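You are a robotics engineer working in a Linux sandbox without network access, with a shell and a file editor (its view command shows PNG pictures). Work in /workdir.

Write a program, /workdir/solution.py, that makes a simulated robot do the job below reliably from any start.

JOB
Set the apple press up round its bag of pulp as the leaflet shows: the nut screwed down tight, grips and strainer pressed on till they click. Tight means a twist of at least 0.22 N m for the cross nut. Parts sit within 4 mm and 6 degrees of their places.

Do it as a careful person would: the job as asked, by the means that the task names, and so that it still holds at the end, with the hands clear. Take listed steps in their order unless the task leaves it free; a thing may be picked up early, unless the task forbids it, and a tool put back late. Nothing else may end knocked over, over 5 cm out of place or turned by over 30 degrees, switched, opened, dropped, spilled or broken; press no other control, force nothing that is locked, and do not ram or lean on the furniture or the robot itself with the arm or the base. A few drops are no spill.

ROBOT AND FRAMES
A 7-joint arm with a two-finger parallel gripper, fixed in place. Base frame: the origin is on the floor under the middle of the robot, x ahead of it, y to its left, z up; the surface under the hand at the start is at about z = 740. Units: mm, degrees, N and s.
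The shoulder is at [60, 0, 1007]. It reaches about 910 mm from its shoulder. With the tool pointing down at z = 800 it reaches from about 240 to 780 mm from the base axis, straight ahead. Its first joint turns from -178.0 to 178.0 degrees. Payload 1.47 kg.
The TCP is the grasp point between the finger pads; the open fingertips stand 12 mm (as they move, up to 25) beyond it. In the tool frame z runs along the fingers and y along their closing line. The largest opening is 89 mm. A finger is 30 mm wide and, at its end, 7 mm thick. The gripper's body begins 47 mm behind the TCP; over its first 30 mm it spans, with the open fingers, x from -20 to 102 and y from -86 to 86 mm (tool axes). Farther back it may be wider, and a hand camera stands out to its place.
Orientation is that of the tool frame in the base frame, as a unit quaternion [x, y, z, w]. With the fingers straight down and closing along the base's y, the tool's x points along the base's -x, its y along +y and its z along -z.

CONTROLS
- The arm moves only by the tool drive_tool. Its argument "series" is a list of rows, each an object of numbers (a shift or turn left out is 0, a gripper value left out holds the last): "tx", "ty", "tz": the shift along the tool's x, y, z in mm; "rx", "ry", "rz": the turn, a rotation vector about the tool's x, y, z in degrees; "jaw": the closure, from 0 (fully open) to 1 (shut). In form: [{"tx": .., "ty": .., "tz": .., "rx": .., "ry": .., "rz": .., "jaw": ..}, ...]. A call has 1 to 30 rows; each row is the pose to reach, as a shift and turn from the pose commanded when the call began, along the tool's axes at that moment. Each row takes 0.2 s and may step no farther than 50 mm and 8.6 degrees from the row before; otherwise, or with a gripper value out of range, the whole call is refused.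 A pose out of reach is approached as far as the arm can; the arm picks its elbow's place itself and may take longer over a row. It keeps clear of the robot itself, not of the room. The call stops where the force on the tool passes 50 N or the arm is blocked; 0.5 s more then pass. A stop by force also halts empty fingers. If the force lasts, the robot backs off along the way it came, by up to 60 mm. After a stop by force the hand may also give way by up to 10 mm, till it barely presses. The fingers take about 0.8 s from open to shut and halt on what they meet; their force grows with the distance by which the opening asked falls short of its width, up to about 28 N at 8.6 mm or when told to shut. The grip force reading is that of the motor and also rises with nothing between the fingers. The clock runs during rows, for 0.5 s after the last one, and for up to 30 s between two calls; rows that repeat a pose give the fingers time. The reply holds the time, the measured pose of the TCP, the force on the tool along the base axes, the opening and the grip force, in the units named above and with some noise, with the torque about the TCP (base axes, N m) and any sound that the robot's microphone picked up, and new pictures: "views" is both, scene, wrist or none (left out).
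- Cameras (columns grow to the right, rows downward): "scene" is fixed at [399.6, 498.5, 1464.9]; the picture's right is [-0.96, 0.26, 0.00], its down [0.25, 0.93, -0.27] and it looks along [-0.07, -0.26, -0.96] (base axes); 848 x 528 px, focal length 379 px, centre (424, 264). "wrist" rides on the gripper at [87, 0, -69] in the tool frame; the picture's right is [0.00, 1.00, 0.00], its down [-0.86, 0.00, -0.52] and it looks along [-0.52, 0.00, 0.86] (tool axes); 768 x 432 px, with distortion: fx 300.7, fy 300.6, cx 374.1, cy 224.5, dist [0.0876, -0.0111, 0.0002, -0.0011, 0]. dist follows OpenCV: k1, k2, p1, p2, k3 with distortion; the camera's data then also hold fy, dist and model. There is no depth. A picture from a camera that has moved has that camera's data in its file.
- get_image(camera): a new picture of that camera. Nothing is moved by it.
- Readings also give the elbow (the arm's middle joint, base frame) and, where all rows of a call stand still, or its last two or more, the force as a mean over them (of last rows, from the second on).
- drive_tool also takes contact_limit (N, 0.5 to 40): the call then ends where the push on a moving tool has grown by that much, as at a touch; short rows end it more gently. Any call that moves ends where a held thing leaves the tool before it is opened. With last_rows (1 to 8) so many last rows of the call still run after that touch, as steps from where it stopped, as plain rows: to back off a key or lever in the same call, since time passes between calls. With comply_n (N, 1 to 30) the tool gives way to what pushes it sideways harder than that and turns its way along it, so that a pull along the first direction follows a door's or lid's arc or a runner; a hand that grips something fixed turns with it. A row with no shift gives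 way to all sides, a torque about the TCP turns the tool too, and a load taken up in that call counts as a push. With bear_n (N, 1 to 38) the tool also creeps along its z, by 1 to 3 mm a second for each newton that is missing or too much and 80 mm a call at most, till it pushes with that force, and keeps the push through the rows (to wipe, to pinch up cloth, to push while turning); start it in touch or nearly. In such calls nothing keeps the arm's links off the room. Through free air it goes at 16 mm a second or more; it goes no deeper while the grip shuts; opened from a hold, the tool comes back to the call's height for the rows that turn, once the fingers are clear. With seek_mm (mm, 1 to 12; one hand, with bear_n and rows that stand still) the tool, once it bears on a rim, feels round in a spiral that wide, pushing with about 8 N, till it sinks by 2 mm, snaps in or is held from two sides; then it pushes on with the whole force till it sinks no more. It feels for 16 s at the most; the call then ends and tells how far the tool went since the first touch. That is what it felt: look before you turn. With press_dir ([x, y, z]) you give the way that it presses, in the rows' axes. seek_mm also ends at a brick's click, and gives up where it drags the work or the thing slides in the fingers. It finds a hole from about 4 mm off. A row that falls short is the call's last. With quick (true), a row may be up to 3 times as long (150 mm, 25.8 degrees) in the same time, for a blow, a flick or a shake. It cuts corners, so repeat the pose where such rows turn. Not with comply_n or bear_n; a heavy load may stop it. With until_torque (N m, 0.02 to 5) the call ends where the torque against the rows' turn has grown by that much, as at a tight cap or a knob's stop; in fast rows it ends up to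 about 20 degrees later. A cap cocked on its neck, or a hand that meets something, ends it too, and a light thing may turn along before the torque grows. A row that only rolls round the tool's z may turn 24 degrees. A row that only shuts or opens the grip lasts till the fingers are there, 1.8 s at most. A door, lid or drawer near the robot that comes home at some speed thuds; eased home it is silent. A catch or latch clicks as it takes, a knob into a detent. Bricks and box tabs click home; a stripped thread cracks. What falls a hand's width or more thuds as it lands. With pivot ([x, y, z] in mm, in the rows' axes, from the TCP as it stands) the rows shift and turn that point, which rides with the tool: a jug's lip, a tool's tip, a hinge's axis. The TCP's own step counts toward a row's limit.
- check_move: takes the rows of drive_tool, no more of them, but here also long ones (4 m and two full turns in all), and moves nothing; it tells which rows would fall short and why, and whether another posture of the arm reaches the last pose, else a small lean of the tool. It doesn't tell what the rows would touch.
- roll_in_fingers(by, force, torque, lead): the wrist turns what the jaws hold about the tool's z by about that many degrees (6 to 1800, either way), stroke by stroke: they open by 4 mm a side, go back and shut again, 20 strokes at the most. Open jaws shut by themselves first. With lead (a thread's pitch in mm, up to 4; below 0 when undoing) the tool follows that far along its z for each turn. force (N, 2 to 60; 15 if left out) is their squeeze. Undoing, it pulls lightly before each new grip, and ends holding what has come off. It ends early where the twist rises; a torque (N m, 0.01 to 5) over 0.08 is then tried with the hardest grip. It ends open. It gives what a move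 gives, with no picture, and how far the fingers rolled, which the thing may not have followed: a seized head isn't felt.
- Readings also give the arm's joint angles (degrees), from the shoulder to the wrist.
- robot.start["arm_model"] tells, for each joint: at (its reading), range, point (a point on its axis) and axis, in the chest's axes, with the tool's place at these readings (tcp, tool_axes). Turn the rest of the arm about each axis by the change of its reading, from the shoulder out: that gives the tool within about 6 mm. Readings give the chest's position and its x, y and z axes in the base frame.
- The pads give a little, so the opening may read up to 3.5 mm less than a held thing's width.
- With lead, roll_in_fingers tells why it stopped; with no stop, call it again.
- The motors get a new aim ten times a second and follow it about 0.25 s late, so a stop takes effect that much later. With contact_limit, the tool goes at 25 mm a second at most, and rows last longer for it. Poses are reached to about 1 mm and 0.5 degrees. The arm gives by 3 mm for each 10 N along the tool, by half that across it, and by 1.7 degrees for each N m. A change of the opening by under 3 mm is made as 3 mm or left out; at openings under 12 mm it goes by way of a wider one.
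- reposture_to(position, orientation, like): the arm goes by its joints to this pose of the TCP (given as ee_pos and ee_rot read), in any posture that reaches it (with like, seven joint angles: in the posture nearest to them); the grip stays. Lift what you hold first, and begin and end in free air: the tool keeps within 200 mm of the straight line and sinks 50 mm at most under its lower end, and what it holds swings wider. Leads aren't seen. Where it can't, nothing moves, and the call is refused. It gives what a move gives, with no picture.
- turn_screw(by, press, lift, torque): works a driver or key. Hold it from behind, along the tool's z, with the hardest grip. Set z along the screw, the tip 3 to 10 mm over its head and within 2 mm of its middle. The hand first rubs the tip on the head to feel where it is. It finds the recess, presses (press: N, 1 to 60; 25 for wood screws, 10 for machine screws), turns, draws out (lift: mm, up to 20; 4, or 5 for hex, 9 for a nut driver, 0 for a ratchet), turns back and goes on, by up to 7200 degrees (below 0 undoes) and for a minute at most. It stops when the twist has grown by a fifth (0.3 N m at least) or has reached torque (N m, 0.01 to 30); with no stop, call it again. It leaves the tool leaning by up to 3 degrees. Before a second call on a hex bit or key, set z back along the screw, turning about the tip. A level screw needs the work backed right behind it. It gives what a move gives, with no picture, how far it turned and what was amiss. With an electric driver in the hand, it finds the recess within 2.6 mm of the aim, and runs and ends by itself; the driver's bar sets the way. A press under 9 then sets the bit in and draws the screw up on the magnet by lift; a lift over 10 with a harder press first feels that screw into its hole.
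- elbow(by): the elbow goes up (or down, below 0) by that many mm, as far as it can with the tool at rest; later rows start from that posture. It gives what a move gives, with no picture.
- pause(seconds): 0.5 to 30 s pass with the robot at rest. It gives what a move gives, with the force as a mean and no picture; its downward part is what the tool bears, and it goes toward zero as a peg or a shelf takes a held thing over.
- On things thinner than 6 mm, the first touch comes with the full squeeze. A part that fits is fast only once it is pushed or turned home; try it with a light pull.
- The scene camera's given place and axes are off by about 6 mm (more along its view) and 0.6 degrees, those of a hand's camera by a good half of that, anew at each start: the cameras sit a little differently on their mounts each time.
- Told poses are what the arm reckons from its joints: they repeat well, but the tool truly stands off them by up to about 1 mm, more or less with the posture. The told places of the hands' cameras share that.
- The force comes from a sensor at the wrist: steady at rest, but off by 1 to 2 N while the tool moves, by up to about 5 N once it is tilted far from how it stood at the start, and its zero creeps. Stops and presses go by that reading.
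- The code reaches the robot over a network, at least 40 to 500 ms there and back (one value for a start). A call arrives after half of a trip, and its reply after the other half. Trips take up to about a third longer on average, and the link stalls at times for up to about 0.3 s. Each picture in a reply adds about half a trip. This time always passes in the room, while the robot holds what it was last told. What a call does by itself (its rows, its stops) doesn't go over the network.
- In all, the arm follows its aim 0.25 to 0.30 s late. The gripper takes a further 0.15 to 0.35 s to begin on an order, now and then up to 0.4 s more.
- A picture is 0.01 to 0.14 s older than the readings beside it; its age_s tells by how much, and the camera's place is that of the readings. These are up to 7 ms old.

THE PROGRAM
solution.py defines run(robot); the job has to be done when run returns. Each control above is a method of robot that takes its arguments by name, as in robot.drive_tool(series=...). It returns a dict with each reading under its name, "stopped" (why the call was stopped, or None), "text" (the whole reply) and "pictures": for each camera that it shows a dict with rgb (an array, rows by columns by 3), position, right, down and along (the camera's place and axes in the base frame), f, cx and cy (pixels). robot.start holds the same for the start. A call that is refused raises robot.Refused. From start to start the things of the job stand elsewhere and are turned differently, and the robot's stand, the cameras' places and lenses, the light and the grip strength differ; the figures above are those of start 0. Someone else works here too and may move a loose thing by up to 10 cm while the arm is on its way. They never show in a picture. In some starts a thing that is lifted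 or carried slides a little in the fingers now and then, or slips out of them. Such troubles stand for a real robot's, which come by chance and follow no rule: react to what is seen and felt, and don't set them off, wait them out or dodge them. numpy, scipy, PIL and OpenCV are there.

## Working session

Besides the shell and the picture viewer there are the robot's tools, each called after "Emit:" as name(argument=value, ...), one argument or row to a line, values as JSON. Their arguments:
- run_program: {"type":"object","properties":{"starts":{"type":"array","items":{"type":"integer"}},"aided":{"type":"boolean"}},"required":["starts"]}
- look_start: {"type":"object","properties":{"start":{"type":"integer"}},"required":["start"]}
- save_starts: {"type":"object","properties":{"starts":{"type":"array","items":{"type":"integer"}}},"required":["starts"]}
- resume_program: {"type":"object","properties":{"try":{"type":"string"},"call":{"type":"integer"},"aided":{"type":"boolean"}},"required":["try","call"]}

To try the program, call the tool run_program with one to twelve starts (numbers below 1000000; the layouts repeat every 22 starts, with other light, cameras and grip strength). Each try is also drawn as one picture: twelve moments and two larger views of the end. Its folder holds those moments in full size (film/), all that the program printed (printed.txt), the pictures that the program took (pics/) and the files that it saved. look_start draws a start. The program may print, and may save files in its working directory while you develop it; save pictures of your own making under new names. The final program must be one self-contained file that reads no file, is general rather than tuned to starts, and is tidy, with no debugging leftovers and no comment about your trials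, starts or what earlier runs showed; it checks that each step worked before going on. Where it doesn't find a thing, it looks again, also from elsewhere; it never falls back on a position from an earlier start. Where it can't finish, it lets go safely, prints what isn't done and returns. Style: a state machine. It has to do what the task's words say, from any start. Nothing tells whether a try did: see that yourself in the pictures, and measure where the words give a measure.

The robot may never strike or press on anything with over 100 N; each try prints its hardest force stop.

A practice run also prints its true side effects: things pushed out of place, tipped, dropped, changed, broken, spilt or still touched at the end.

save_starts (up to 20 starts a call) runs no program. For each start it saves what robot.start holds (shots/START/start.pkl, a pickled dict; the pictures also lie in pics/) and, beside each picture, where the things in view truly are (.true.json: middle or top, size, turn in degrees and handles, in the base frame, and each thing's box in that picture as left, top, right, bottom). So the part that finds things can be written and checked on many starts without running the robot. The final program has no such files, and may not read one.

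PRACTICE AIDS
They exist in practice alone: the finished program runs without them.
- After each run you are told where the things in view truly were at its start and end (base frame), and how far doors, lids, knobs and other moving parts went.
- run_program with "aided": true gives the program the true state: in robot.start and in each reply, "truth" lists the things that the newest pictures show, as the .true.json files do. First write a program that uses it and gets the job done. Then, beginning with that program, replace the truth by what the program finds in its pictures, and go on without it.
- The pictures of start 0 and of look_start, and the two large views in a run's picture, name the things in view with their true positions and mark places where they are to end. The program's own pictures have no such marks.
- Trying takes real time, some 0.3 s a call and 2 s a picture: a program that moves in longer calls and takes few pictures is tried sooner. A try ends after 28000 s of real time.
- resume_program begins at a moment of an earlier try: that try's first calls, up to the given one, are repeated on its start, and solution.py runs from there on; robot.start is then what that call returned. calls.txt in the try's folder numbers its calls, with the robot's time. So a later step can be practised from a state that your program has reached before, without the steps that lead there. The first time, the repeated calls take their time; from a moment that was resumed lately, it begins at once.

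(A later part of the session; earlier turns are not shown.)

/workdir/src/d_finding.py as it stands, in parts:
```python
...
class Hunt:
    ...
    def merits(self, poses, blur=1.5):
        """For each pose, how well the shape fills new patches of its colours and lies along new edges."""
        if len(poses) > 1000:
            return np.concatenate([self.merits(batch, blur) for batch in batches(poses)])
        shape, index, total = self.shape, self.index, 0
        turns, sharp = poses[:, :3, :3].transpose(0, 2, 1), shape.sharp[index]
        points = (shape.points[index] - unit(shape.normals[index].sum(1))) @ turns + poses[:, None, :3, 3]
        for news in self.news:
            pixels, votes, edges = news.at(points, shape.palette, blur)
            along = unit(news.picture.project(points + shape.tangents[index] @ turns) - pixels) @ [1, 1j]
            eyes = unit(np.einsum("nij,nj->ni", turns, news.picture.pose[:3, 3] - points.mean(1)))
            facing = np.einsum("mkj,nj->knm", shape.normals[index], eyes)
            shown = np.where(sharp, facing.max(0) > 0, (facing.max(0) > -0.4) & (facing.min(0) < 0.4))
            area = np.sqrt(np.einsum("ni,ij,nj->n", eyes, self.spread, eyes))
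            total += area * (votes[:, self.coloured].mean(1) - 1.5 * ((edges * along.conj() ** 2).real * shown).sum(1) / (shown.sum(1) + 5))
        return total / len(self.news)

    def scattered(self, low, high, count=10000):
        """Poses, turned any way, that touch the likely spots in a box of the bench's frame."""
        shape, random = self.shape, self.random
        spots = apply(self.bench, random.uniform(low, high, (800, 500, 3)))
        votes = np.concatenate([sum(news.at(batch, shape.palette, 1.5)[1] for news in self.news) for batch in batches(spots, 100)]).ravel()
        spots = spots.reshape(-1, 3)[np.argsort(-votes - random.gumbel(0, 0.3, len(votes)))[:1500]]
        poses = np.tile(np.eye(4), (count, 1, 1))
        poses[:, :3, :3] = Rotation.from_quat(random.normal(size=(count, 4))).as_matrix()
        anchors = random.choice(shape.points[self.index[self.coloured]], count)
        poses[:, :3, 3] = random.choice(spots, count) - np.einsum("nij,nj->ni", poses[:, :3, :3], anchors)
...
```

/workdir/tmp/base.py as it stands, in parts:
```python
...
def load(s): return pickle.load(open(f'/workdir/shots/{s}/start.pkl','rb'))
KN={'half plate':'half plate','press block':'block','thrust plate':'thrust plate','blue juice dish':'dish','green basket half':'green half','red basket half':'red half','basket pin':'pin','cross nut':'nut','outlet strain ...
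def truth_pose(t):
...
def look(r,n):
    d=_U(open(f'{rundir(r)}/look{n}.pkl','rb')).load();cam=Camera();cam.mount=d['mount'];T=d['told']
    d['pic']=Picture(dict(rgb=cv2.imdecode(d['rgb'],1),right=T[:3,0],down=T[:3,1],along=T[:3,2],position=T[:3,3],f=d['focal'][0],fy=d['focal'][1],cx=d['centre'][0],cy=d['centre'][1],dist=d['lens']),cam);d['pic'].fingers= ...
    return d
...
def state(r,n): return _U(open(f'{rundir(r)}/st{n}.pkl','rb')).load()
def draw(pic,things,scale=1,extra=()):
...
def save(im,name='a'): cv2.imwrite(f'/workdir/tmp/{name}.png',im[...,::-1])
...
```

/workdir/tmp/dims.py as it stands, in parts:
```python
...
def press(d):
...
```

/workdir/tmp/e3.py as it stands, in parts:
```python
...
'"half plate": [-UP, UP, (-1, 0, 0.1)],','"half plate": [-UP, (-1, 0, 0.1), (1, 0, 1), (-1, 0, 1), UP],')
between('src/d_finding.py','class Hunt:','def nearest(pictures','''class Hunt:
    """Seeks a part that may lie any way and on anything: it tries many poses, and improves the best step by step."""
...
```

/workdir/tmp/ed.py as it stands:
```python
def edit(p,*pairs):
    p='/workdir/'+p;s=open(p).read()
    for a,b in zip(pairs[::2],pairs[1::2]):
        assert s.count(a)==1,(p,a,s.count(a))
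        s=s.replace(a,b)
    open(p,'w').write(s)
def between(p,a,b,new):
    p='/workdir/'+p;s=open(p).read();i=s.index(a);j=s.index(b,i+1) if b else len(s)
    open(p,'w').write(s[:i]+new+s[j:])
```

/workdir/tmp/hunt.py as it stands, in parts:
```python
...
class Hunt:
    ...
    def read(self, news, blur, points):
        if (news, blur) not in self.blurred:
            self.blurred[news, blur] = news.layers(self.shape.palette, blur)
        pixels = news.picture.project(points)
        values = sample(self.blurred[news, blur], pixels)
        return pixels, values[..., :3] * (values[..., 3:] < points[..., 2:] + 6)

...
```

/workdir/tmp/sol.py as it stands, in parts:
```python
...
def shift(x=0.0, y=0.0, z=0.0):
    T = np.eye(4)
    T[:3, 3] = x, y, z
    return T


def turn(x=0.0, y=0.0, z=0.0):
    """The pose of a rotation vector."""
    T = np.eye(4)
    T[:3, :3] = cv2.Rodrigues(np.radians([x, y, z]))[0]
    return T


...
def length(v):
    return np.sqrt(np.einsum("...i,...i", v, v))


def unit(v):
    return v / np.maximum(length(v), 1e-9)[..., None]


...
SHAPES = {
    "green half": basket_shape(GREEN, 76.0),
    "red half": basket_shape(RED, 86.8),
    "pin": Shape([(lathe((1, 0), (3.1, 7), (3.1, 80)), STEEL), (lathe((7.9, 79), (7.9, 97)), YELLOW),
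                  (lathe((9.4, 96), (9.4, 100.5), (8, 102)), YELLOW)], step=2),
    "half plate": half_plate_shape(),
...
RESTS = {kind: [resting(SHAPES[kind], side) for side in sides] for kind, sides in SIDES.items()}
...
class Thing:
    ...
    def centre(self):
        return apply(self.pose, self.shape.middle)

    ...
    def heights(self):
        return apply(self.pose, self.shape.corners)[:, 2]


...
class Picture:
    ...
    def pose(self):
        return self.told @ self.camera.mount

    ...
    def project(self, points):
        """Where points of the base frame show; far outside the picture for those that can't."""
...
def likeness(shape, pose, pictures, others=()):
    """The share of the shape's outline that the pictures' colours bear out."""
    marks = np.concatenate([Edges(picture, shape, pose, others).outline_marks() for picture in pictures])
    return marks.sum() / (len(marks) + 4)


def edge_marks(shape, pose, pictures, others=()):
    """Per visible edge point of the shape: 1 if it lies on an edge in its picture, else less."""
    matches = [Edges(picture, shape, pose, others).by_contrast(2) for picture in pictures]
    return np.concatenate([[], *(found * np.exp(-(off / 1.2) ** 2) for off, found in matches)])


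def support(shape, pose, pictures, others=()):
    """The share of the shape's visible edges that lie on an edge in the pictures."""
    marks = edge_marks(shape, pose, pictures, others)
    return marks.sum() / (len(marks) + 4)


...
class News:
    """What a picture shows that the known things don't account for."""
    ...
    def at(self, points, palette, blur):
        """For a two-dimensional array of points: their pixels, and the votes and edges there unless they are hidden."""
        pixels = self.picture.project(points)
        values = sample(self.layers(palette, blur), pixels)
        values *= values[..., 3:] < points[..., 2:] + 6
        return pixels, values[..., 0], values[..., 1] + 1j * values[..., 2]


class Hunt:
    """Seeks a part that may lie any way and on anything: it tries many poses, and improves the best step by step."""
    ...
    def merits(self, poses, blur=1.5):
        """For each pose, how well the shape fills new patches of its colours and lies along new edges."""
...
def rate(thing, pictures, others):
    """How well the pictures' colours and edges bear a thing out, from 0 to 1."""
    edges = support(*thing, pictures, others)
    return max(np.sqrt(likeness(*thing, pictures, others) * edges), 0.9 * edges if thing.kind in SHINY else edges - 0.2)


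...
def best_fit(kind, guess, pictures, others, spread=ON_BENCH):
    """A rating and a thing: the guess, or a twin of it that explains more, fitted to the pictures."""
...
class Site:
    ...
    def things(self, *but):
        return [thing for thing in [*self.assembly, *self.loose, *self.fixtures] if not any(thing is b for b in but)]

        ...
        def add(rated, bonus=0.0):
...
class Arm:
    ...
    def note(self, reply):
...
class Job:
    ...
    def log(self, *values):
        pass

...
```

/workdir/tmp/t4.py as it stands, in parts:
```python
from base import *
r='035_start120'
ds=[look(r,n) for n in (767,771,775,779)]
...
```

```bash
cd /workdir/tmp; cat > t5.py <<'E'
from base import *
r='035_start120'
ds=[look(r,n) for n in (767,771,775,779)]
s=state(r,779);site=s['d']['site'];t=[x for x in site.loose if x.kind=='strainer'][0]
site.loose.remove(t);pics=[d['pic'] for d in ds];known=site.things()
S=SHAPES['strainer']
hunt=Hunt('strainer',[News(p,site) for p in pics],site.press.pose)
def rep(th,tag):
    rt=rate(th,pics,known);marks=edge_marks(*th,pics,known).sum();m=hunt.merits(th.pose[None])[0]
    print(tag,th.centre.round(1),th.pose[:3,2].round(2),'rate %.2f sup %.2f like %.2f marks %.0f merit %.2f low %.1f score %.0f'%(rt,support(*th,pics,known),likeness(*th,pics,known),marks,m,th.heights.min()-site.bench_z,rt**2*marks*max(m+.2,.01)))
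rep(t,'adopted')
best=[]
for yaw in range(0,360,20):
    g=shift(-52,623,site.bench_z)@turn(z=yaw)@RESTS['strainer'][0]
    rt,th=best_fit('strainer',g,pics,known);best.append((rt,th))
best.sort(key=lambda x:-x[0])
for rt,th in best[:5]: rep(th,'lying')
th=best[0][1]
print([r[2,:3].round(2) for r in RESTS['strainer']])
for rt,x in site.hunt('strainer',pics,t.centre)[:12]: rep(x,'hunt')
ims=[]
for d in ds:
    pic=d['pic'];c=pic.project(t.centre).astype(int);x0,y0=np.maximum(c-35,0)
    cut=lambda im:im[y0*5:(y0+70)*5,x0*5:(x0+70)*5]
    ims.append(cut(draw(pic,[tuple(th)],5)))
save(np.hstack(ims))
E
OMP_NUM_THREADS=1 python3 t5.py
```

```text
adopted [-47.6 623.8 756.3] [-0.06  0.02 -1.  ] rate 0.62 sup 0.62 like 0.62 marks 287 merit 0.73 low -3.5 score 103
lying [-50.9 623.4 752.7] [ 0.97  0.25 -0.  ] rate 0.56 sup 0.54 like 0.58 marks 211 merit 0.73 low 0.1 score 62
lying [-50.9 623.4 752.7] [ 0.97  0.25 -0.  ] rate 0.56 sup 0.54 like 0.58 marks 211 merit 0.73 low 0.1 score 62
lying [-50.7 623.  752.7] [ 0.96  0.29 -0.  ] rate 0.56 sup 0.57 like 0.55 marks 220 merit 0.70 low 0.1 score 62
lying [-50.7 623.  752.7] [ 0.96  0.29 -0.  ] rate 0.56 sup 0.57 like 0.55 marks 220 merit 0.70 low 0.1 score 62
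lying [-50.8 622.9 752.7] [ 0.95  0.32 -0.  ] rate 0.54 sup 0.54 like 0.53 marks 209 merit 0.68 low 0.0 score 53
[array([-1.,  0.,  0.]), array([-0.,  0., -1.])]
hunt [-47.9 623.7 755.5] [-0.09  0.02 -1.  ] rate 0.62 sup 0.62 like 0.62 marks 283 merit 0.76 low -4.6 score 104
hunt [-47.9 623.8 756.2] [-0.12 -0.05 -0.99] rate 0.61 sup 0.59 like 0.63 marks 272 merit 0.76 low -4.1 score 97
hunt [-47.6 623.9 756.5] [-0.07  0.01 -1.  ] rate 0.61 sup 0.61 like 0.62 marks 278 merit 0.72 low -3.5 score 97
hunt [-47.8 623.9 756.1] [-0.1  0.  -1. ] rate 0.62 sup 0.60 like 0.64 marks 278 merit 0.69 low -4.0 score 95
hunt [-46.2 624.4 759.5] [ 0. -0. -1.] rate 0.55 sup 0.57 like 0.53 marks 253 merit 0.61 low 0.0 score 63
hunt [-52.6 623.7 750.2] [0.87 0.19 0.46] rate 0.54 sup 0.55 like 0.52 marks 195 merit 0.91 low -4.9 score 62
hunt [-51.3 622.9 752.4] [0.85 0.26 0.46] rate 0.53 sup 0.53 like 0.53 marks 188 merit 0.97 low -2.7 score 62
hunt [-50.4 623.2 749.9] [0.95 0.3  0.08] rate 0.53 sup 0.57 like 0.49 marks 205 merit 0.82 low -3.4 score 59
hunt [-49.5 623.2 755.2] [0.95 0.29 0.11] rate 0.53 sup 0.51 like 0.54 marks 186 merit 0.79 low 1.6 score 51
hunt [-49.2 623.6 755.5] [0.96 0.24 0.17] rate 0.53 sup 0.50 like 0.57 marks 182 merit 0.78 low 1.5 score 50
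hunt [-49.5 623.4 755.4] [0.96 0.27 0.12] rate 0.54 sup 0.51 like 0.57 marks 186 merit 0.70 low 1.7 score 49
hunt [-54.8 621.4 755.3] [0.78 0.2  0.59] rate 0.52 sup 0.49 like 0.56 marks 173 merit 0.83 low -1.1 score 49
```

View /workdir/tmp/a.png

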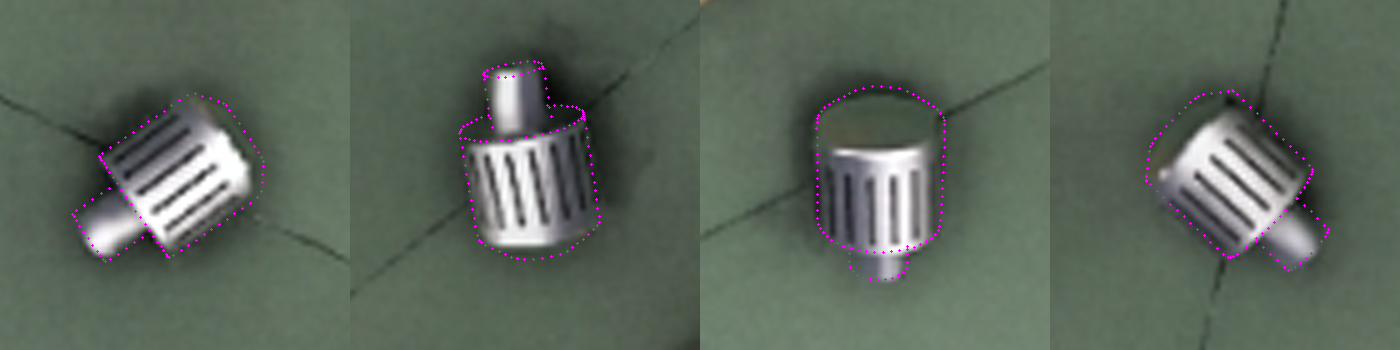

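```bash
cd /workdir; for r in runs/03[2-5]_*; do grep -A1 "ADOPT strainer" $r/log.txt | grep -v "^--" | paste - - | head -3 | sed "s|^|$r |" | cut -c1-200; done; grep -n "class Shape" -A75 src/a_geometry.py
```

```text
runs/035_start114    ADOPT strainer [411.2 328.2 804.9] up [-0.08 0.07 0.99] tilt 6 TRUE [411.0, 329.0, 804.0] tilt 0 z [784.0, 825.0]	plan #801 t1942 w2866
runs/035_start115    ADOPT strainer [273.7 526.6 759.6] up [-0.15 -0.43 -0.89] tilt 153 TRUE [274.0, 527.0, 761.0] tilt 149 z [733.0, 788.0]	plan #1017 t2418 w3893
runs/035_start115    ADOPT strainer [273.9 527.0 759.9] up [-0.16 -0.41 -0.90] tilt 154 TRUE [274.0, 527.0, 761.0] tilt 149 z [733.0, 788.0]	plan #1038 t2486 w4106
runs/035_start115    ADOPT strainer [273.6 527.2 759.4] up [-0.27 -0.36 -0.89] tilt 153 TRUE [274.0, 527.0, 761.0] tilt 149 z [733.0, 788.0]	plan #1059 t2554 w4278
runs/035_start117    ADOPT strainer [327.0 526.9 756.6] up [-0.26 0.17 -0.95] tilt 162 TRUE [330.0, 528.0, 754.0] tilt 91 z [738.0, 770.0]	   ADOPT dish [298.2 295.5 761.3] up [-0.00 0.00 1.00] tilt 0
runs/035_start117    ADOPT strainer [325.4 526.9 759.6] up [0.00 0.00 -1.00] tilt 180 TRUE [331.0, 528.0, 754.0] tilt 91 z [738.0, 770.0]	plan #974 t2438 w3923
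runs/035_start117    ADOPT strainer [325.8 527.3 756.3] up [-0.01 -0.04 -1.00] tilt 178 TRUE [331.0, 528.0, 754.0] tilt 91 z [738.0, 770.0]	plan #997 t2514 w4229
runs/035_start119    ADOPT strainer [478.2 170.2 756.3] up [-0.48 0.31 -0.82] tilt 145 TRUE [480.0, 170.0, 754.0] tilt 91 z [738.0, 769.0]	plan #954 t2371 w3705
runs/035_start119    ADOPT strainer [477.9 170.1 755.3] up [-0.49 0.29 -0.82] tilt 145 TRUE [480.0, 170.0, 754.0] tilt 91 z [738.0, 769.0]	plan #974 t2442 w3907
runs/035_start119    ADOPT strainer [478.7 170.2 752.7] up [-1.00 0.00 0.00] tilt 90 TRUE [480.0, 170.0, 754.0] tilt 91 z [738.0, 769.0]	plan #997 t2519 w4138
runs/035_start120    ADOPT strainer [-51.6 623.3 755.9] up [0.55 0.23 -0.81] tilt 144 TRUE [-52.0, 623.0, 754.0] tilt 91 z [734.0, 774.0]	plan #752 t1751 w2750
runs/035_start120    ADOPT strainer [-47.6 623.8 756.3] up [0.06 0.02 -1.00] tilt 177 TRUE [-52.0, 623.0, 754.0] tilt 91 z [734.0, 774.0]	plan #779 t1840 w2882
runs/035_start120    ADOPT strainer [-47.7 624.1 756.7] up [0.09 0.02 -1.00] tilt 175 TRUE [-52.0, 623.0, 754.0] tilt 91 z [734.0, 774.0]	plan #802 t1919 w3058
runs/035_start121    ADOPT strainer [453.0 196.3 754.1] up [-0.60 0.80 0.06] tilt 87 TRUE [452.0, 195.0, 754.0] tilt 91 z [735.0, 773.0]	plan #1477 t4365 w6095
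runs/035_start123    ADOPT strainer [181.7 326.0 751.9] up [-0.21 0.97 -0.07] tilt 94 TRUE [184.0, 326.0, 754.0] tilt 91 z [734.0, 774.0]	   ADOPT dish [298.7 296.7 761.0] up [0.00 -0.00 1.00] tilt 0 
143:class Shape:
144-    """A rigid thing made of convex solids, each (corners, colour), and of marks on its faces,
145-    each (line, normal).  It knows its edges, what it hides and how far points are from it."""
146-
147-    def __init__(self, solids, marks=(), step=3.0):
148-        hulls = [ConvexHull(corners) for corners, _ in solids]
149-        faces = [np.unique(hull.equations.round(5) + 0.0, axis=0) for hull in hulls]
150-        self.solids = [(hull.points[hull.vertices], colour) for hull, (_, colour) in zip(hulls, solids)]
151-        counts = [len(planes) for planes in faces]
152-        self.stacks = [np.float32([planes for planes in faces if len(planes) == count]) for count in np.unique(counts)]
153-        self.stack_colours = np.array([colour for _, colour in solids])[np.argsort(counts, kind="stable")]
154-        self.palette = sorted({colour for _, colour in solids} - {STEEL}) or [STEEL]
155-        self.corners = np.vstack([corners for corners, _ in self.solids])
156-        self.low, self.high = self.corners.min(0), self.corners.max(0)
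157-        self.middle = (self.low + self.high) / 2
158-        self.radius = length(self.corners - self.middle).max()
159-        self.hull = ConvexHull(self.corners).equations
160-        self.balance = np.average([centroid(hull) for hull in hulls], 0, [hull.volume for hull in hulls])
161-        edges = [edge for hull, (_, colour) in zip(hulls, solids) for edge in self._edges(hull, colour)]
162-        edges += [(a, b, normal, normal, -1, True) for line, normal in marks for a, b in zip(line, line[1:])]
163-        self._sample(edges, step)
164-
165-    @staticmethod
166-    def _edges(hull, colour):
167-        for i, (triangle, neighbours) in enumerate(zip(hull.simplices, hull.neighbors)):
168-            for k, j in enumerate(neighbours):
169-                one, other = hull.equations[i, :3], hull.equations[j, :3]
170-                if i < j and one @ other < 0.99995:
171-                    a, b = hull.points[np.delete(triangle, k)]
172-                    yield a, b, one, other, colour, one @ other < 0.6
173-
174-    def _sample(self, edges, step):
175-        rows = []
176-        for a, b, one, other, colour, sharp in edges:
177-            count = max(1, int(round(length(b - a) / step)))
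178-            for share in (np.arange(count) + 0.5) / count:
179-                rows.append(np.r_[a + (b - a) * share, unit(b - a), one, other, colour, sharp])
180-        rows = np.array(rows)
181-        point, one, other = rows[:, 0:3], rows[:, 6:9], rows[:, 9:12]
182-        cosine = (one * other).sum(1, keepdims=True)
183-        bare = np.ones(len(rows), bool)
184-        for normal, away in ((one, other), (other, one)):
185-            bare &= self.distance(point + 0.2 * normal - 0.3 * unit(away - cosine * normal)) > 0
186-        rows = rows[bare]
187-        self.points, self.tangents = rows[:, 0:3], rows[:, 3:6]
188-        self.normals = rows[:, 6:12].reshape(-1, 2, 3)
189-        self.colours, self.sharp = rows[:, 12].astype(int), rows[:, 13] > 0
190-
191-    def distance(self, points):
192-        """A lower bound of each point's distance; below 0 inside."""
193-        points = np.float32([*points.T, np.ones(len(points))])
194-        return np.min([(planes @ points).max(1).min(0) for planes in self.stacks], 0)
195-
196-    def lowest(self, ups):
197-        """The height of the shape's lowest point along each of these directions."""
198-        return np.concatenate([[], *((batch @ self.corners.T).min(1) for batch in batches(ups))])
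199-
200-    def first_hit(self, eye, points):
201-        """For the rays from the eye through the points: the share of the way at which each
202-        meets the shape (infinite if it doesn't), and the colour that it meets."""
203-        rays, nearness = np.float32(points - eye).T, []
204-        for planes in self.stacks:
205-            heights = (planes @ np.float32([*eye, 1]))[..., None] + 1e-9
206-            met = planes[..., :3] / -heights @ rays
207-            enter, leave = met.min(1, where=heights > 0, initial=1e9), met.max(1, where=heights < 0, initial=0)
208-            nearness.extend(np.where(enter > leave, enter, 0))
209-        with np.errstate(divide="ignore"):
210-            return 1 / np.max(nearness, 0), self.stack_colours[np.argmax(nearness, 0)]
```

```bash
cd /workdir/tmp; cat > tstr.py <<'E'
from base import *
import re,glob
CASES=[]
for r in sorted(glob.glob('/workdir/runs/035_*')):
    looks=[];lines=open(r+'/log.txt').read().split('\n');last=None
    for l in lines:
        if l.startswith('      look'): looks.append(int(l.split()[1]))
        if l.startswith('   hunt strainer'): last=looks[-4:]
        if 'ADOPT strainer' in l and 'TRUE' in l:
            c=np.array(eval(l.split('TRUE ')[1].split(' tilt')[0]));tilt=float(l.split('TRUE')[1].split('tilt')[1].split()[0])
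            if sum(x[0]==r[-12:] for x in CASES)<2: CASES.append((r[-12:],last,c,tilt))
def get(case):
    r,ns,c,tilt=case
    ds=[look(r,n) for n in ns];site=ds[-1]['site'];site.loose=[t for t in site.loose if t.kind!='strainer']
    return site,[d['pic'] for d in ds]
if __name__=='__main__':
    rows=[];seen=set()
    for case in CASES:
        print(case)
        if case[0] in seen: continue
        seen.add(case[0]);site,pics=get(case);ims=[]
        for pic in pics:
            c=pic.project(case[2]).astype(int);x0,y0=np.maximum(c-28,0)
            im=draw(pic,[],4)[y0*4:(y0+56)*4,x0*4:(x0+56)*4];ims.append(np.pad(im,((0,224-im.shape[0]),(0,224-im.shape[1]),(0,0))))
        rows.append(np.vstack(ims))
    save(np.hstack(rows))
E
OMP_NUM_THREADS=1 python3 tstr.py
```

```text
('035_start114', [789, 793, 797, 801], array([411., 329., 804.]), 0.0)
('035_start115', [1005, 1009, 1013, 1017], array([274., 527., 761.]), 149.0)
('035_start115', [1026, 1030, 1034, 1038], array([274., 527., 761.]), 149.0)
('035_start117', [935, 939, 943, 947], array([330., 528., 754.]), 91.0)
('035_start117', [962, 966, 970, 974], array([331., 528., 754.]), 91.0)
('035_start119', [942, 946, 950, 954], array([480., 170., 754.]), 91.0)
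('035_start119', [962, 966, 970, 974], array([480., 170., 754.]), 91.0)
('035_start120', [740, 744, 748, 752], array([-52., 623., 754.]), 91.0)
('035_start120', [767, 771, 775, 779], array([-52., 623., 754.]), 91.0)
('035_start121', [1465, 1469, 1473, 1477], array([452., 195., 754.]), 91.0)
('035_start123', [914, 918, 922, 926], array([184., 326., 754.]), 91.0)
```

View /workdir/tmp/a.png

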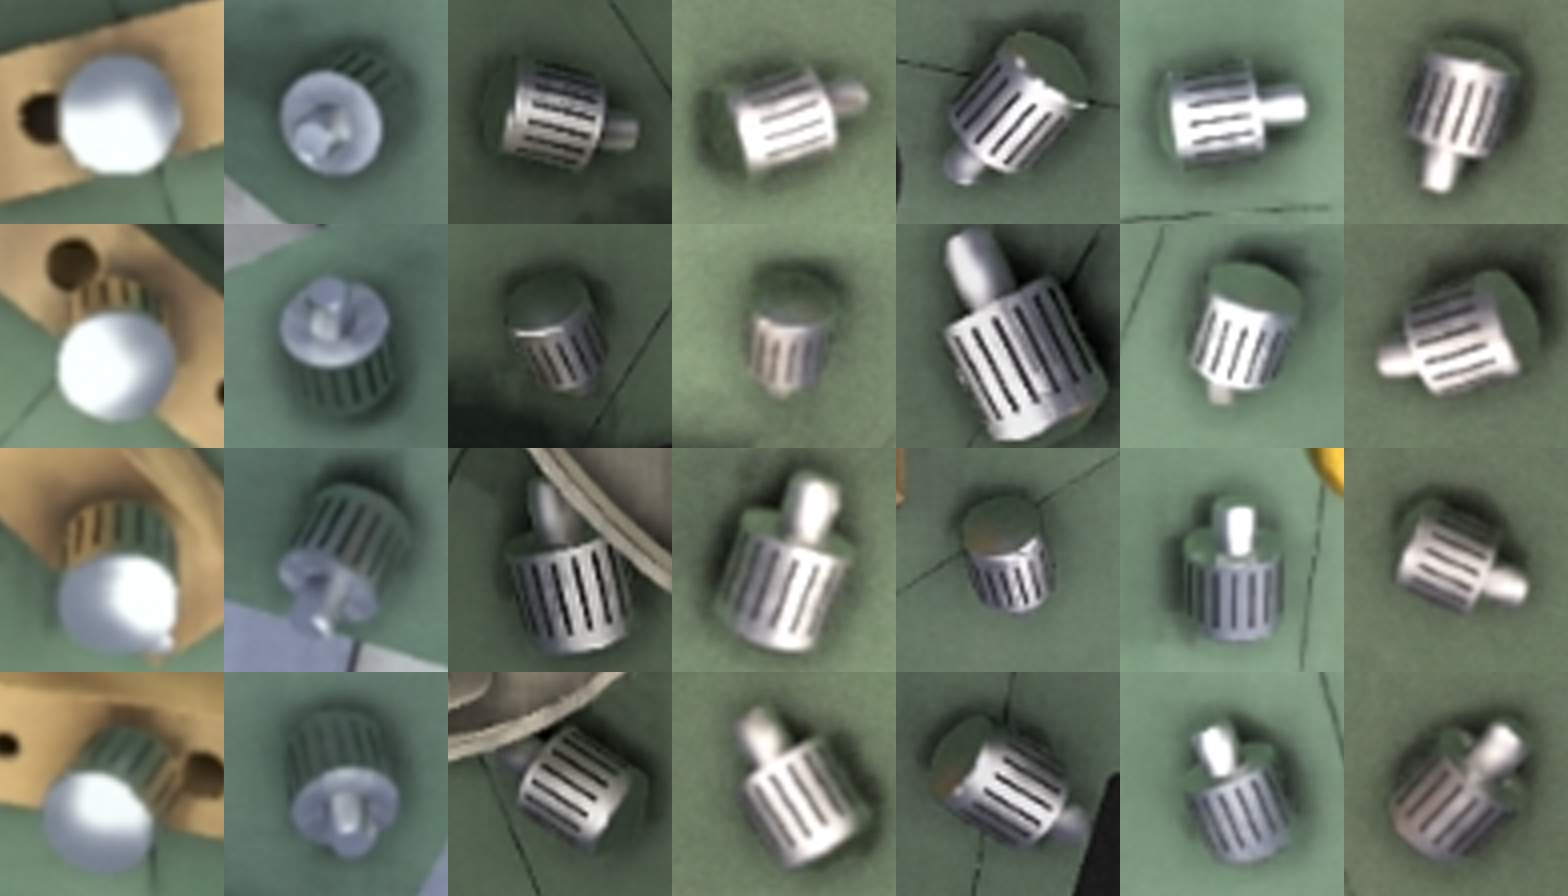

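```bash
cd /workdir/tmp; cat > t6.py <<'E'
from tstr import *
import pickle
def mirror(hunt,poses,blur=1.5):
    shape,index=hunt.shape,np.arange(len(hunt.shape.points));out=0
    turns=poses[:,:3,:3].transpose(0,2,1)
    n0=unit(shape.normals[index].sum(1));points=(shape.points[index]-n0)@turns+poses[:,None,:3,3];n=n0@turns
    slot=(np.abs(shape.tangents[index,2])>0.99)&(shape.points[index,2]>14)
    for news in hunt.news:
        pixels,votes,edges=news.at(points,shape.palette,blur)
        along=unit(news.picture.project(points+shape.tangents[index]@turns)-pixels)@[1,1j]
        e=unit(news.picture.pose[:3,3]-points);f=(e*n).sum(-1);up=(2*f[...,None]*n-e)[...,2]
        w=np.maximum(f,0)
        a=(w*votes*np.sign(up)).sum(1)/w.sum(1)
        b=-((edges*along.conj()**2).real*w*slot).sum(1)/((w*slot).sum(1)+5)
        out=out+np.c_[a,b]
    return out/len(hunt.news)
for case in CASES:
    site,pics=get(case);known=site.things()
    hunt=Hunt('strainer',[News(p,site) for p in pics],site.press.pose)
    found=site.hunt('strainer',pics,case[2])
    print(case)
    tl=lambda t:np.degrees(np.arccos(np.clip(t.pose[2,2],-1,1)))
    good=[t for _,t in found if abs(tl(t)-case[3])<12 and length(t.centre-case[2])<4][:2]
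    bad=[t for _,t in found if abs(tl(t)-case[3])>25][:4]
    for tag,ts in (('good',good),('bad ',bad)):
        for t in ts: print('  ',tag,t.centre.round(),'%.0f'%tl(t),t.note.round(2),mirror(hunt,t.pose[None])[0].round(2))
E
OMP_NUM_THREADS=1 timeout 570 python3 t6.py
```

```text
('035_start114', [789, 793, 797, 801], array([411., 329., 804.]), 0.0)
   good [411. 328. 805.] 6 [ 84.8    0.68 212.99   0.62  43.02   0.02] [0.49 0.03]
   good [411. 328. 805.] 6 [ 81.51   0.68 214.23   0.62  43.04   0.  ] [0.49 0.02]
   bad  [412. 328. 811.] 162 [ 45.72   0.52 198.74   0.66  48.15   0.  ] [-0.04 -0.07]
   bad  [383. 507. 753.] 64 [ 0.74  0.18 71.51  0.13 -3.55  0.  ] [0.02 0.05]
   bad  [182. 371. 754.] 90 [ 0.58  0.16 56.8   0.11 -0.03  0.02] [ 0.02 -0.01]
   bad  [365. 504. 753.] 64 [ 0.57  0.18 61.05  0.08 -4.1   0.  ] [0.03 0.03]
('035_start115', [1005, 1009, 1013, 1017], array([274., 527., 761.]), 149.0)
   good [274. 527. 760.] 152 [ 72.97   0.57 316.08   0.5   -0.73   0.  ] [0.07 0.01]
   good [273. 526. 759.] 155 [ 72.79   0.58 310.54   0.49  -1.76   0.  ] [0.08 0.01]
   bad  [270. 528. 759.] 175 [ 50.57   0.55 233.34   0.51  -0.89   0.  ] [0.03 0.02]
   bad  [272. 527. 760.] 177 [ 43.61   0.53 225.23   0.48  -0.13   0.  ] [-0.02  0.02]
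   bad  [272. 527. 760.] 176 [ 43.45   0.54 233.44   0.43   0.3    0.  ] [-0.   -0.01]
   bad  [272. 527. 759.] 177 [ 40.07   0.53 219.43   0.44  -0.39   0.  ] [-0.05  0.05]
('035_start115', [1026, 1030, 1034, 1038], array([274., 527., 761.]), 149.0)
   good [274. 527. 760.] 154 [ 95.75   0.62 339.41   0.53  -1.     0.  ] [0.06 0.04]
   good [274. 527. 760.] 155 [ 94.78   0.63 343.8    0.5   -1.12   0.  ] [0.06 0.04]
   bad  [273. 526. 763.] 44 [ 21.32   0.45 149.82   0.51   4.66   0.  ] [0.03 0.14]
   bad  [232. 558. 753.] 90 [ 0.53  0.16 60.43  0.07  0.    0.02] [0.04 0.  ]
   bad  [228. 509. 753.] 90 [ 0.51  0.15 58.64  0.11 -0.03  0.02] [ 0.02 -0.01]
   bad  [229. 580. 753.] 90 [ 0.3   0.13 44.    0.12 -0.03  0.02] [0.01 0.01]
('035_start117', [935, 939, 943, 947], array([330., 528., 754.]), 91.0)
   good [328. 527. 753.] 90 [ 36.52   0.5  191.54   0.51   0.13   0.02] [0.51 0.46]
   good [328. 527. 752.] 81 [ 35.79   0.51 180.68   0.57  -2.38   0.  ] [0.51 0.5 ]
   bad  [326. 527. 760.] 180 [ 30.73   0.45 211.58   0.46   0.01   0.02] [-0.04 -0.12]
   bad  [326. 527. 760.] 180 [ 30.09   0.45 212.28   0.44  -0.01   0.02] [-0.04 -0.12]
   bad  [326. 527. 760.] 180 [ 28.44   0.45 213.06   0.4   -0.01   0.02] [-0.04 -0.12]
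   bad  [335. 526. 750.] 63 [ 23.7    0.49 127.21   0.57  -4.94   0.  ] [0.29 0.28]
('035_start117', [962, 966, 970, 974], array([331., 528., 754.]), 91.0)
   good [329. 527. 753.] 90 [ 33.58   0.52 168.34   0.48   0.07   0.02] [0.41 0.39]
   good [330. 525. 753.] 90 [ 15.22   0.43 137.12   0.36   0.01   0.02] [0.23 0.1 ]
   bad  [326. 527. 760.] 180 [ 33.59   0.51 184.85   0.45  -0.12   0.02] [-0.17  0.03]
   bad  [326. 527. 760.] 180 [ 33.27   0.51 185.32   0.43  -0.1    0.02] [-0.17  0.03]
   bad  [325. 527. 760.] 180 [ 31.89   0.5  189.62   0.42  -0.06   0.02] [-0.14  0.02]
   bad  [325. 527. 760.] 180 [ 31.82   0.51 184.83   0.41  -0.09   0.02] [-0.16  0.03]
('035_start119', [942, 946, 950, 954], array([480., 170., 754.]), 91.0)
   good [479. 171. 754.] 88 [ 50.17   0.51 199.58   0.78   0.85   0.  ] [0.53 0.52]
   good [479. 171. 753.] 87 [ 46.65   0.5  187.63   0.79   0.2    0.  ] [0.53 0.53]
   bad  [478. 170. 756.] 144 [ 58.59   0.54 235.88   0.64  -4.     0.  ] [-0.12  0.09]
   bad  [478. 170. 756.] 142 [ 55.     0.55 239.57   0.57  -3.66   0.  ] [-0.08  0.11]
   bad  [478. 170. 757.] 142 [ 51.98   0.54 230.98   0.57  -3.17   0.  ] [-0.09  0.11]
   bad  [478. 170. 758.] 140 [ 49.79   0.52 223.3    0.63  -2.31   0.  ] [-0.07  0.15]
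('035_start119', [962, 966, 970, 974], array([480., 170., 754.]), 91.0)
   good [479. 170. 753.] 90 [ 55.22   0.56 197.21   0.64   0.16   0.02] [0.48 0.46]
   good [479. 170. 753.] 90 [ 54.21   0.55 196.52   0.64   0.15   0.02] [0.48 0.46]
   bad  [476. 174. 759.] 180 [ 43.07   0.51 224.58   0.5   -0.03   0.02] [-0.09 -0.16]
   bad  [476. 174. 759.] 180 [ 41.31   0.5  223.64   0.47  -0.05   0.02] [-0.09 -0.16]
   bad  [480. 167. 756.] 45 [ 40.67   0.53 152.69   0.74  -2.35   0.  ] [0.18 0.27]
   bad  [480. 167. 755.] 53 [ 39.81   0.52 155.57   0.75  -1.33   0.  ] [0.28 0.34]
('035_start120', [740, 744, 748, 752], array([-52., 623., 754.]), 91.0)
   good [-50. 624. 755.] 86 [ 72.99   0.58 220.13   0.8    2.09   0.  ] [0.46 0.57]
   good [-50. 624. 755.] 85 [ 70.24   0.57 216.08   0.8    1.91   0.  ] [0.47 0.58]
   bad  [-53. 624. 757.] 134 [ 73.63   0.58 242.91   0.71  -3.17   0.  ] [-0.07  0.13]
   bad  [-54. 624. 757.] 135 [ 73.     0.58 260.63   0.63  -2.95   0.  ] [-0.08  0.12]
   bad  [-54. 623. 757.] 134 [ 70.41   0.57 246.34   0.67  -2.93   0.  ] [-0.1   0.14]
   bad  [-52. 623. 756.] 143 [ 68.9    0.58 236.34   0.67  -4.2    0.  ] [-0.1   0.02]
('035_start120', [767, 771, 775, 779], array([-52., 623., 754.]), 91.0)
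   good [-51. 624. 754.] 88 [ 71.44   0.57 214.53   0.83   1.24   0.  ] [0.45 0.55]
   good [-50. 623. 755.] 86 [ 57.97   0.55 195.56   0.78   1.57   0.  ] [0.43 0.56]
   bad  [-48. 624. 756.] 175 [ 99.89   0.63 287.46   0.69  -3.86   0.  ] [-0.06 -0.07]
   bad  [-48. 624. 756.] 175 [ 97.92   0.62 283.51   0.68  -3.95   0.  ] [-0.07 -0.07]
   bad  [-52. 623. 752.] 64 [ 63.46   0.53 190.77   0.97  -3.33   0.  ] [0.36 0.59]
   bad  [-47. 624. 759.] 180 [ 62.61   0.56 239.17   0.58  -0.14   0.02] [-0.19 -0.1 ]
('035_start121', [1465, 1469, 1473, 1477], array([452., 195., 754.]), 91.0)
   good [454. 196. 753.] 90 [ 54.9    0.5  235.17   0.66   0.14   0.02] [0.48 0.48]
   good [453. 196. 754.] 86 [ 51.64   0.51 232.82   0.66   0.52   0.  ] [0.47 0.51]
   bad  [451. 192. 757.] 41 [ 50.73   0.54 203.59   0.66  -2.06   0.  ] [0.23 0.34]
   bad  [452. 192. 757.] 40 [ 50.19   0.54 206.45   0.62  -1.95   0.  ] [0.23 0.33]
   bad  [452. 192. 757.] 41 [ 49.26   0.53 201.34   0.66  -1.65   0.  ] [0.22 0.34]
   bad  [451. 193. 756.] 38 [ 47.61   0.54 199.04   0.63  -2.98   0.  ] [0.23 0.33]
('035_start123', [914, 918, 922, 926], array([184., 326., 754.]), 91.0)
   good [182. 326. 752.] 94 [ 62.91   0.53 233.58   0.75  -1.8    0.  ] [0.42 0.5 ]
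   good [182. 326. 752.] 93 [ 61.49   0.53 233.84   0.73  -1.72   0.  ] [0.47 0.51]
   bad  [184. 327. 759.] 47 [ 32.1    0.48 156.51   0.68   1.68   0.  ] [0.08 0.45]
   bad  [184. 327. 760.] 44 [ 30.93   0.48 151.59   0.67   1.66   0.  ] [0.02 0.42]
   bad  [184. 327. 760.] 46 [ 30.84   0.48 152.6    0.67   1.67   0.  ] [0.09 0.44]
   bad  [184. 327. 759.] 46 [ 30.47   0.48 150.85   0.69   1.59   0.  ] [0.1  0.44]
```

```bash
cd /workdir/tmp; python3 - <<'E'
from ed import *
edit('src/d_finding.py',
'''            total += area * (votes[:, self.coloured].mean(1) - 1.5 * ((edges * along.conj() ** 2).real * shown).sum(1) / (shown.sum(1) + 5))
        return total / len(self.news)
''','''            total += area * (votes[:, self.coloured].mean(1) - 1.5 * ((edges * along.conj() ** 2).real * shown).sum(1) / (shown.sum(1) + 5))
            if self.kind == "strainer":
                total += 2 * (votes * self.gleam(eyes, poses[:, 2, :3])).sum(1)
        return total / len(self.news)

    def gleam(self, eyes, ups):
        """Weights for the points of a polished shape: above 0 where it mirrors the room, below where it mirrors the bench."""
        normals = unit(self.shape.normals[self.index].sum(1))
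        facing = np.maximum(eyes @ normals.T, 0)
        rising = 2 * facing * (ups @ normals.T) - (eyes * ups).sum(1, keepdims=True)
        return np.sign(rising) * facing / facing.sum(1, keepdims=True)
''')
E
cat > t6.py <<'E'
from tstr import *
for case in CASES[int(sys.argv[1])::2]:
    site,pics=get(case);known=site.things()
    found=site.hunt('strainer',pics,case[2])
    tl=lambda t:np.degrees(np.arccos(np.clip(t.pose[2,2],-1,1)))
    bad=[t for _,t in found if abs(tl(t)-case[3])>20][:1]
    print(case[0],case[2:],*['\n    %s %.0f %s'%(t.centre.round(),tl(t),t.note.round(2)) for t in [found[0][1]]+bad])
E
head -6 base.py; (OMP_NUM_THREADS=1 timeout 570 python3 t6.py 0 > o0 &  OMP_NUM_THREADS=1 timeout 570 python3 t6.py 1 > o1; wait); cat o0 o1; cd ..; ./lg 035_start119 997 1100 300 | tail -12;  ./lg 035_start123 926 1100 300 | tail -12
```

```text
import sys,pickle,glob,os,json,time
_src=''.join(open(f).read() for f in sorted(glob.glob('/workdir/src/[a-z]_*.py')))
with open(f'/workdir/tmp/sol{os.getpid()}.tmp','w') as _f: _f.write(_src)
os.replace(f'/workdir/tmp/sol{os.getpid()}.tmp','/workdir/tmp/sol.py')
sys.path.insert(0,'/workdir/tmp')
from sol import *
035_start114 (array([411., 329., 804.]), 0.0) 
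    [410. 329. 805.] 1 [242.63   0.74 234.15   1.6   43.15   0.02] 
    [412. 332. 811.] 145 [ 42.     0.42 165.9    1.21  48.71   0.  ]
035_start115 (array([274., 527., 761.]), 149.0) 
    [274. 527. 760.] 152 [161.84   0.62 340.54   1.02  -0.93   0.  ] 
    [278. 523. 758.] 34 [ 68.78   0.5  196.43   1.18  -2.11   0.  ]
035_start117 (array([331., 528., 754.]), 91.0) 
    [329. 527. 753.] 90 [ 77.24   0.52 168.34   1.37   0.07   0.02] 
    [326. 527. 760.] 180 [ 60.89   0.51 184.85   0.98  -0.12   0.02]
035_start119 (array([480., 170., 754.]), 91.0) 
    [479. 170. 753.] 90 [128.14   0.56 198.81   1.73   0.18   0.02] 
    [476. 174. 759.] 180 [ 77.84   0.51 224.58   1.06  -0.03   0.02]
035_start120 (array([-52., 623., 754.]), 91.0) 
    [-51. 623. 753.] 90 [149.95   0.56 217.36   1.86   0.15   0.02] 
    [-49. 624. 751.] 71 [ 91.16   0.49 182.38   1.87  -3.86   0.  ]
035_start123 (array([184., 326., 754.]), 91.0) 
    [182. 326. 752.] 94 [128.31   0.53 232.23   1.76  -1.91   0.  ] 
    [182. 325. 751.] 70 [ 80.68   0.47 186.76   1.78  -3.76   0.  ]
035_start115 (array([274., 527., 761.]), 149.0) 
    [274. 527. 760.] 151 [151.54   0.6  327.67   1.08  -0.9    0.  ] 
    [271. 527. 754.] 60 [ 27.14   0.38 147.46   1.1   -1.46   0.  ]
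035_start117 (array([330., 528., 754.]), 91.0) 
    [330. 528. 751.] 92 [ 96.77   0.52 200.84   1.58  -3.11   0.  ] 
    [332. 528. 755.] 124 [ 53.51   0.48 221.03   0.86  -4.32   0.  ]
035_start119 (array([480., 170., 754.]), 91.0) 
    [479. 171. 754.] 90 [111.47   0.51 208.3    1.89   1.45   0.  ] 
    [480. 168. 756.] 132 [107.45   0.53 249.62   1.36  -4.2    0.  ]
035_start120 (array([-52., 623., 754.]), 91.0) 
    [-50. 624. 755.] 85 [156.18   0.58 224.74   1.85   2.09   0.  ] 
    [-52. 623. 757.] 129 [ 81.28   0.54 216.68   1.08  -2.61   0.  ]
035_start121 (array([452., 195., 754.]), 91.0) 
    [452. 196. 755.] 92 [132.41   0.53 248.59   1.7    1.75   0.  ] 
    [453. 196. 753.] 68 [ 93.5    0.51 196.77   1.66  -2.52   0.  ]

plan #997: | plan strainer fit it 4.97 [478.7 170.2 752.7] [6.5 -0.0 41.1] [0.94 -0.34]
approach #997: | look 1001 | seen 0.58 [0.15 -0.69 -0.00]
grasp #1001: | grasp 28.10 27.60 [0.13 0.04 -0.12 -0.15 0.37 -0.01] [0.3 1.0 1.2]
lift #1006: | lifted 27.50 [0.2 1.1 0.7] [-0.13 0.02 -0.01] | look 1009 | hold 0.57 0 [-0.44 0.11 -0.10 -0.08 -0.03 -0.33]
carry #1009: | low way 78
line_up #1012: | look 1013 | hold 0.70 0 [-1.1 0.2 -0.2 -0.2 0.4 -0.6] | press [0.24 -0.70 0.26 0.09 -0.02 -0.16] | frame [0.00 0.00 0.00 0.00 0.00 0.00] [0.00 0.00 0.00 0.00 0.00 0.00]
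lower #1016: | lowered 0 8.20 True [0.00 0.00] | pushed 6.60 [2.3 -0.7 1.0] | look 1020 | hold 0.69 0.03 [-1.6 0.1 0.2 -0.1 0.7 -0.3] | press [0.16 -0.82 0.41 0.05 -0.02 -0.10] | frame [0.00 0.00 0.00 0.00 0.00 0.00] [0.00 0.00 0.00 0.00 0.00 0.00] | lowered 1 -0.19 True [0.86 -0.26]
inspect #1026: | look 1027 | press [0.23 -0.62 0.84 0.13 -0.09 -0.14] | placed 0.66 [0.75 0.82 0.00 0.22 -0.21 0.00]
press_home #1027: | look 1031 | press [-0.51 0.45 0.02 -0.01 0.03 0.34] | touch [0.5 0.2 1.8] [0.5 0.9 1.4] | drive_tool.heard: snap | pushed [-3.6 0.0 -12.2] [0.15 0.71 0.42] [-5.1 0.6 27.4] snap
inspect #1044: | look 1045 | press [-0.26 0.23 0.11 0.00 0.08 0.26] | placed 0.77 [-0.45 -0.05 0.22 -0.21 0.47 0.00]
line_up #942: | look 943 | hold 0.64 0 [0.34 -0.05 -0.86 0.00 -0.10 -0.03]
lower #946: | lowered 0 0.86 True [0.00 0.00]
plan #949: | plan strainer fit it 4.39 [36.3 456.8 752.6] [1.7 -6.3 41.1] [0.94 -0.34]
approach #949: | look 953 | seen 0.65 [5.0 2.0 -0.0]
grasp #953: | grasp 27.10 27.60 [0.71 0.04 -0.67 -0.06 0.30 0.36] [-0.50 -0.40 0.10]
lift #959: | lifted 27.10 [-0.50 -0.60 -0.30] [0.08 -0.08 0.02] | look 962 | hold 0.83 0 [-0.06 -0.00 -0.74 -0.07 -0.55 -0.27]
carry #962: | low way 84
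line_up #965: | look 966 | hold 0.73 0 [-0.78 0.04 -0.19 -0.07 0.01 -0.22] | press [0.17 -0.37 0.04 0.10 0.06 -0.15] | frame [0.00 0.00 0.00 0.00 0.00 0.00] [0.00 0.00 0.00 0.00 0.00 0.00]
lower #969: | lowered 0 -0.37 True [0.00 0.00]
inspect #972: | look 973 | press [0.10 -0.48 -0.11 0.09 0.13 -0.08] | placed 0.68 [0.22 -0.20 -0.07 -0.69 -0.10 -0.00]
press_home #973: | look 977 | press [-0.9 -0.3 1.2 0.1 0.0 -0.2] | touch [-0.09 0.70 0.65] [-0.4 -0.2 1.6] | drive_tool.heard: snap | pushed [-2.5 -2.4 -13.4] [-0.39 0.40 -0.55] [-3.1 -4.5 23.8] snap
inspect #990: | look 991 | press [-0.05 -0.03 0.39 -0.05 0.08 -0.15] | placed 0.78 [0.51 0.23 0.06 -0.32 -0.84 -0.00]
```

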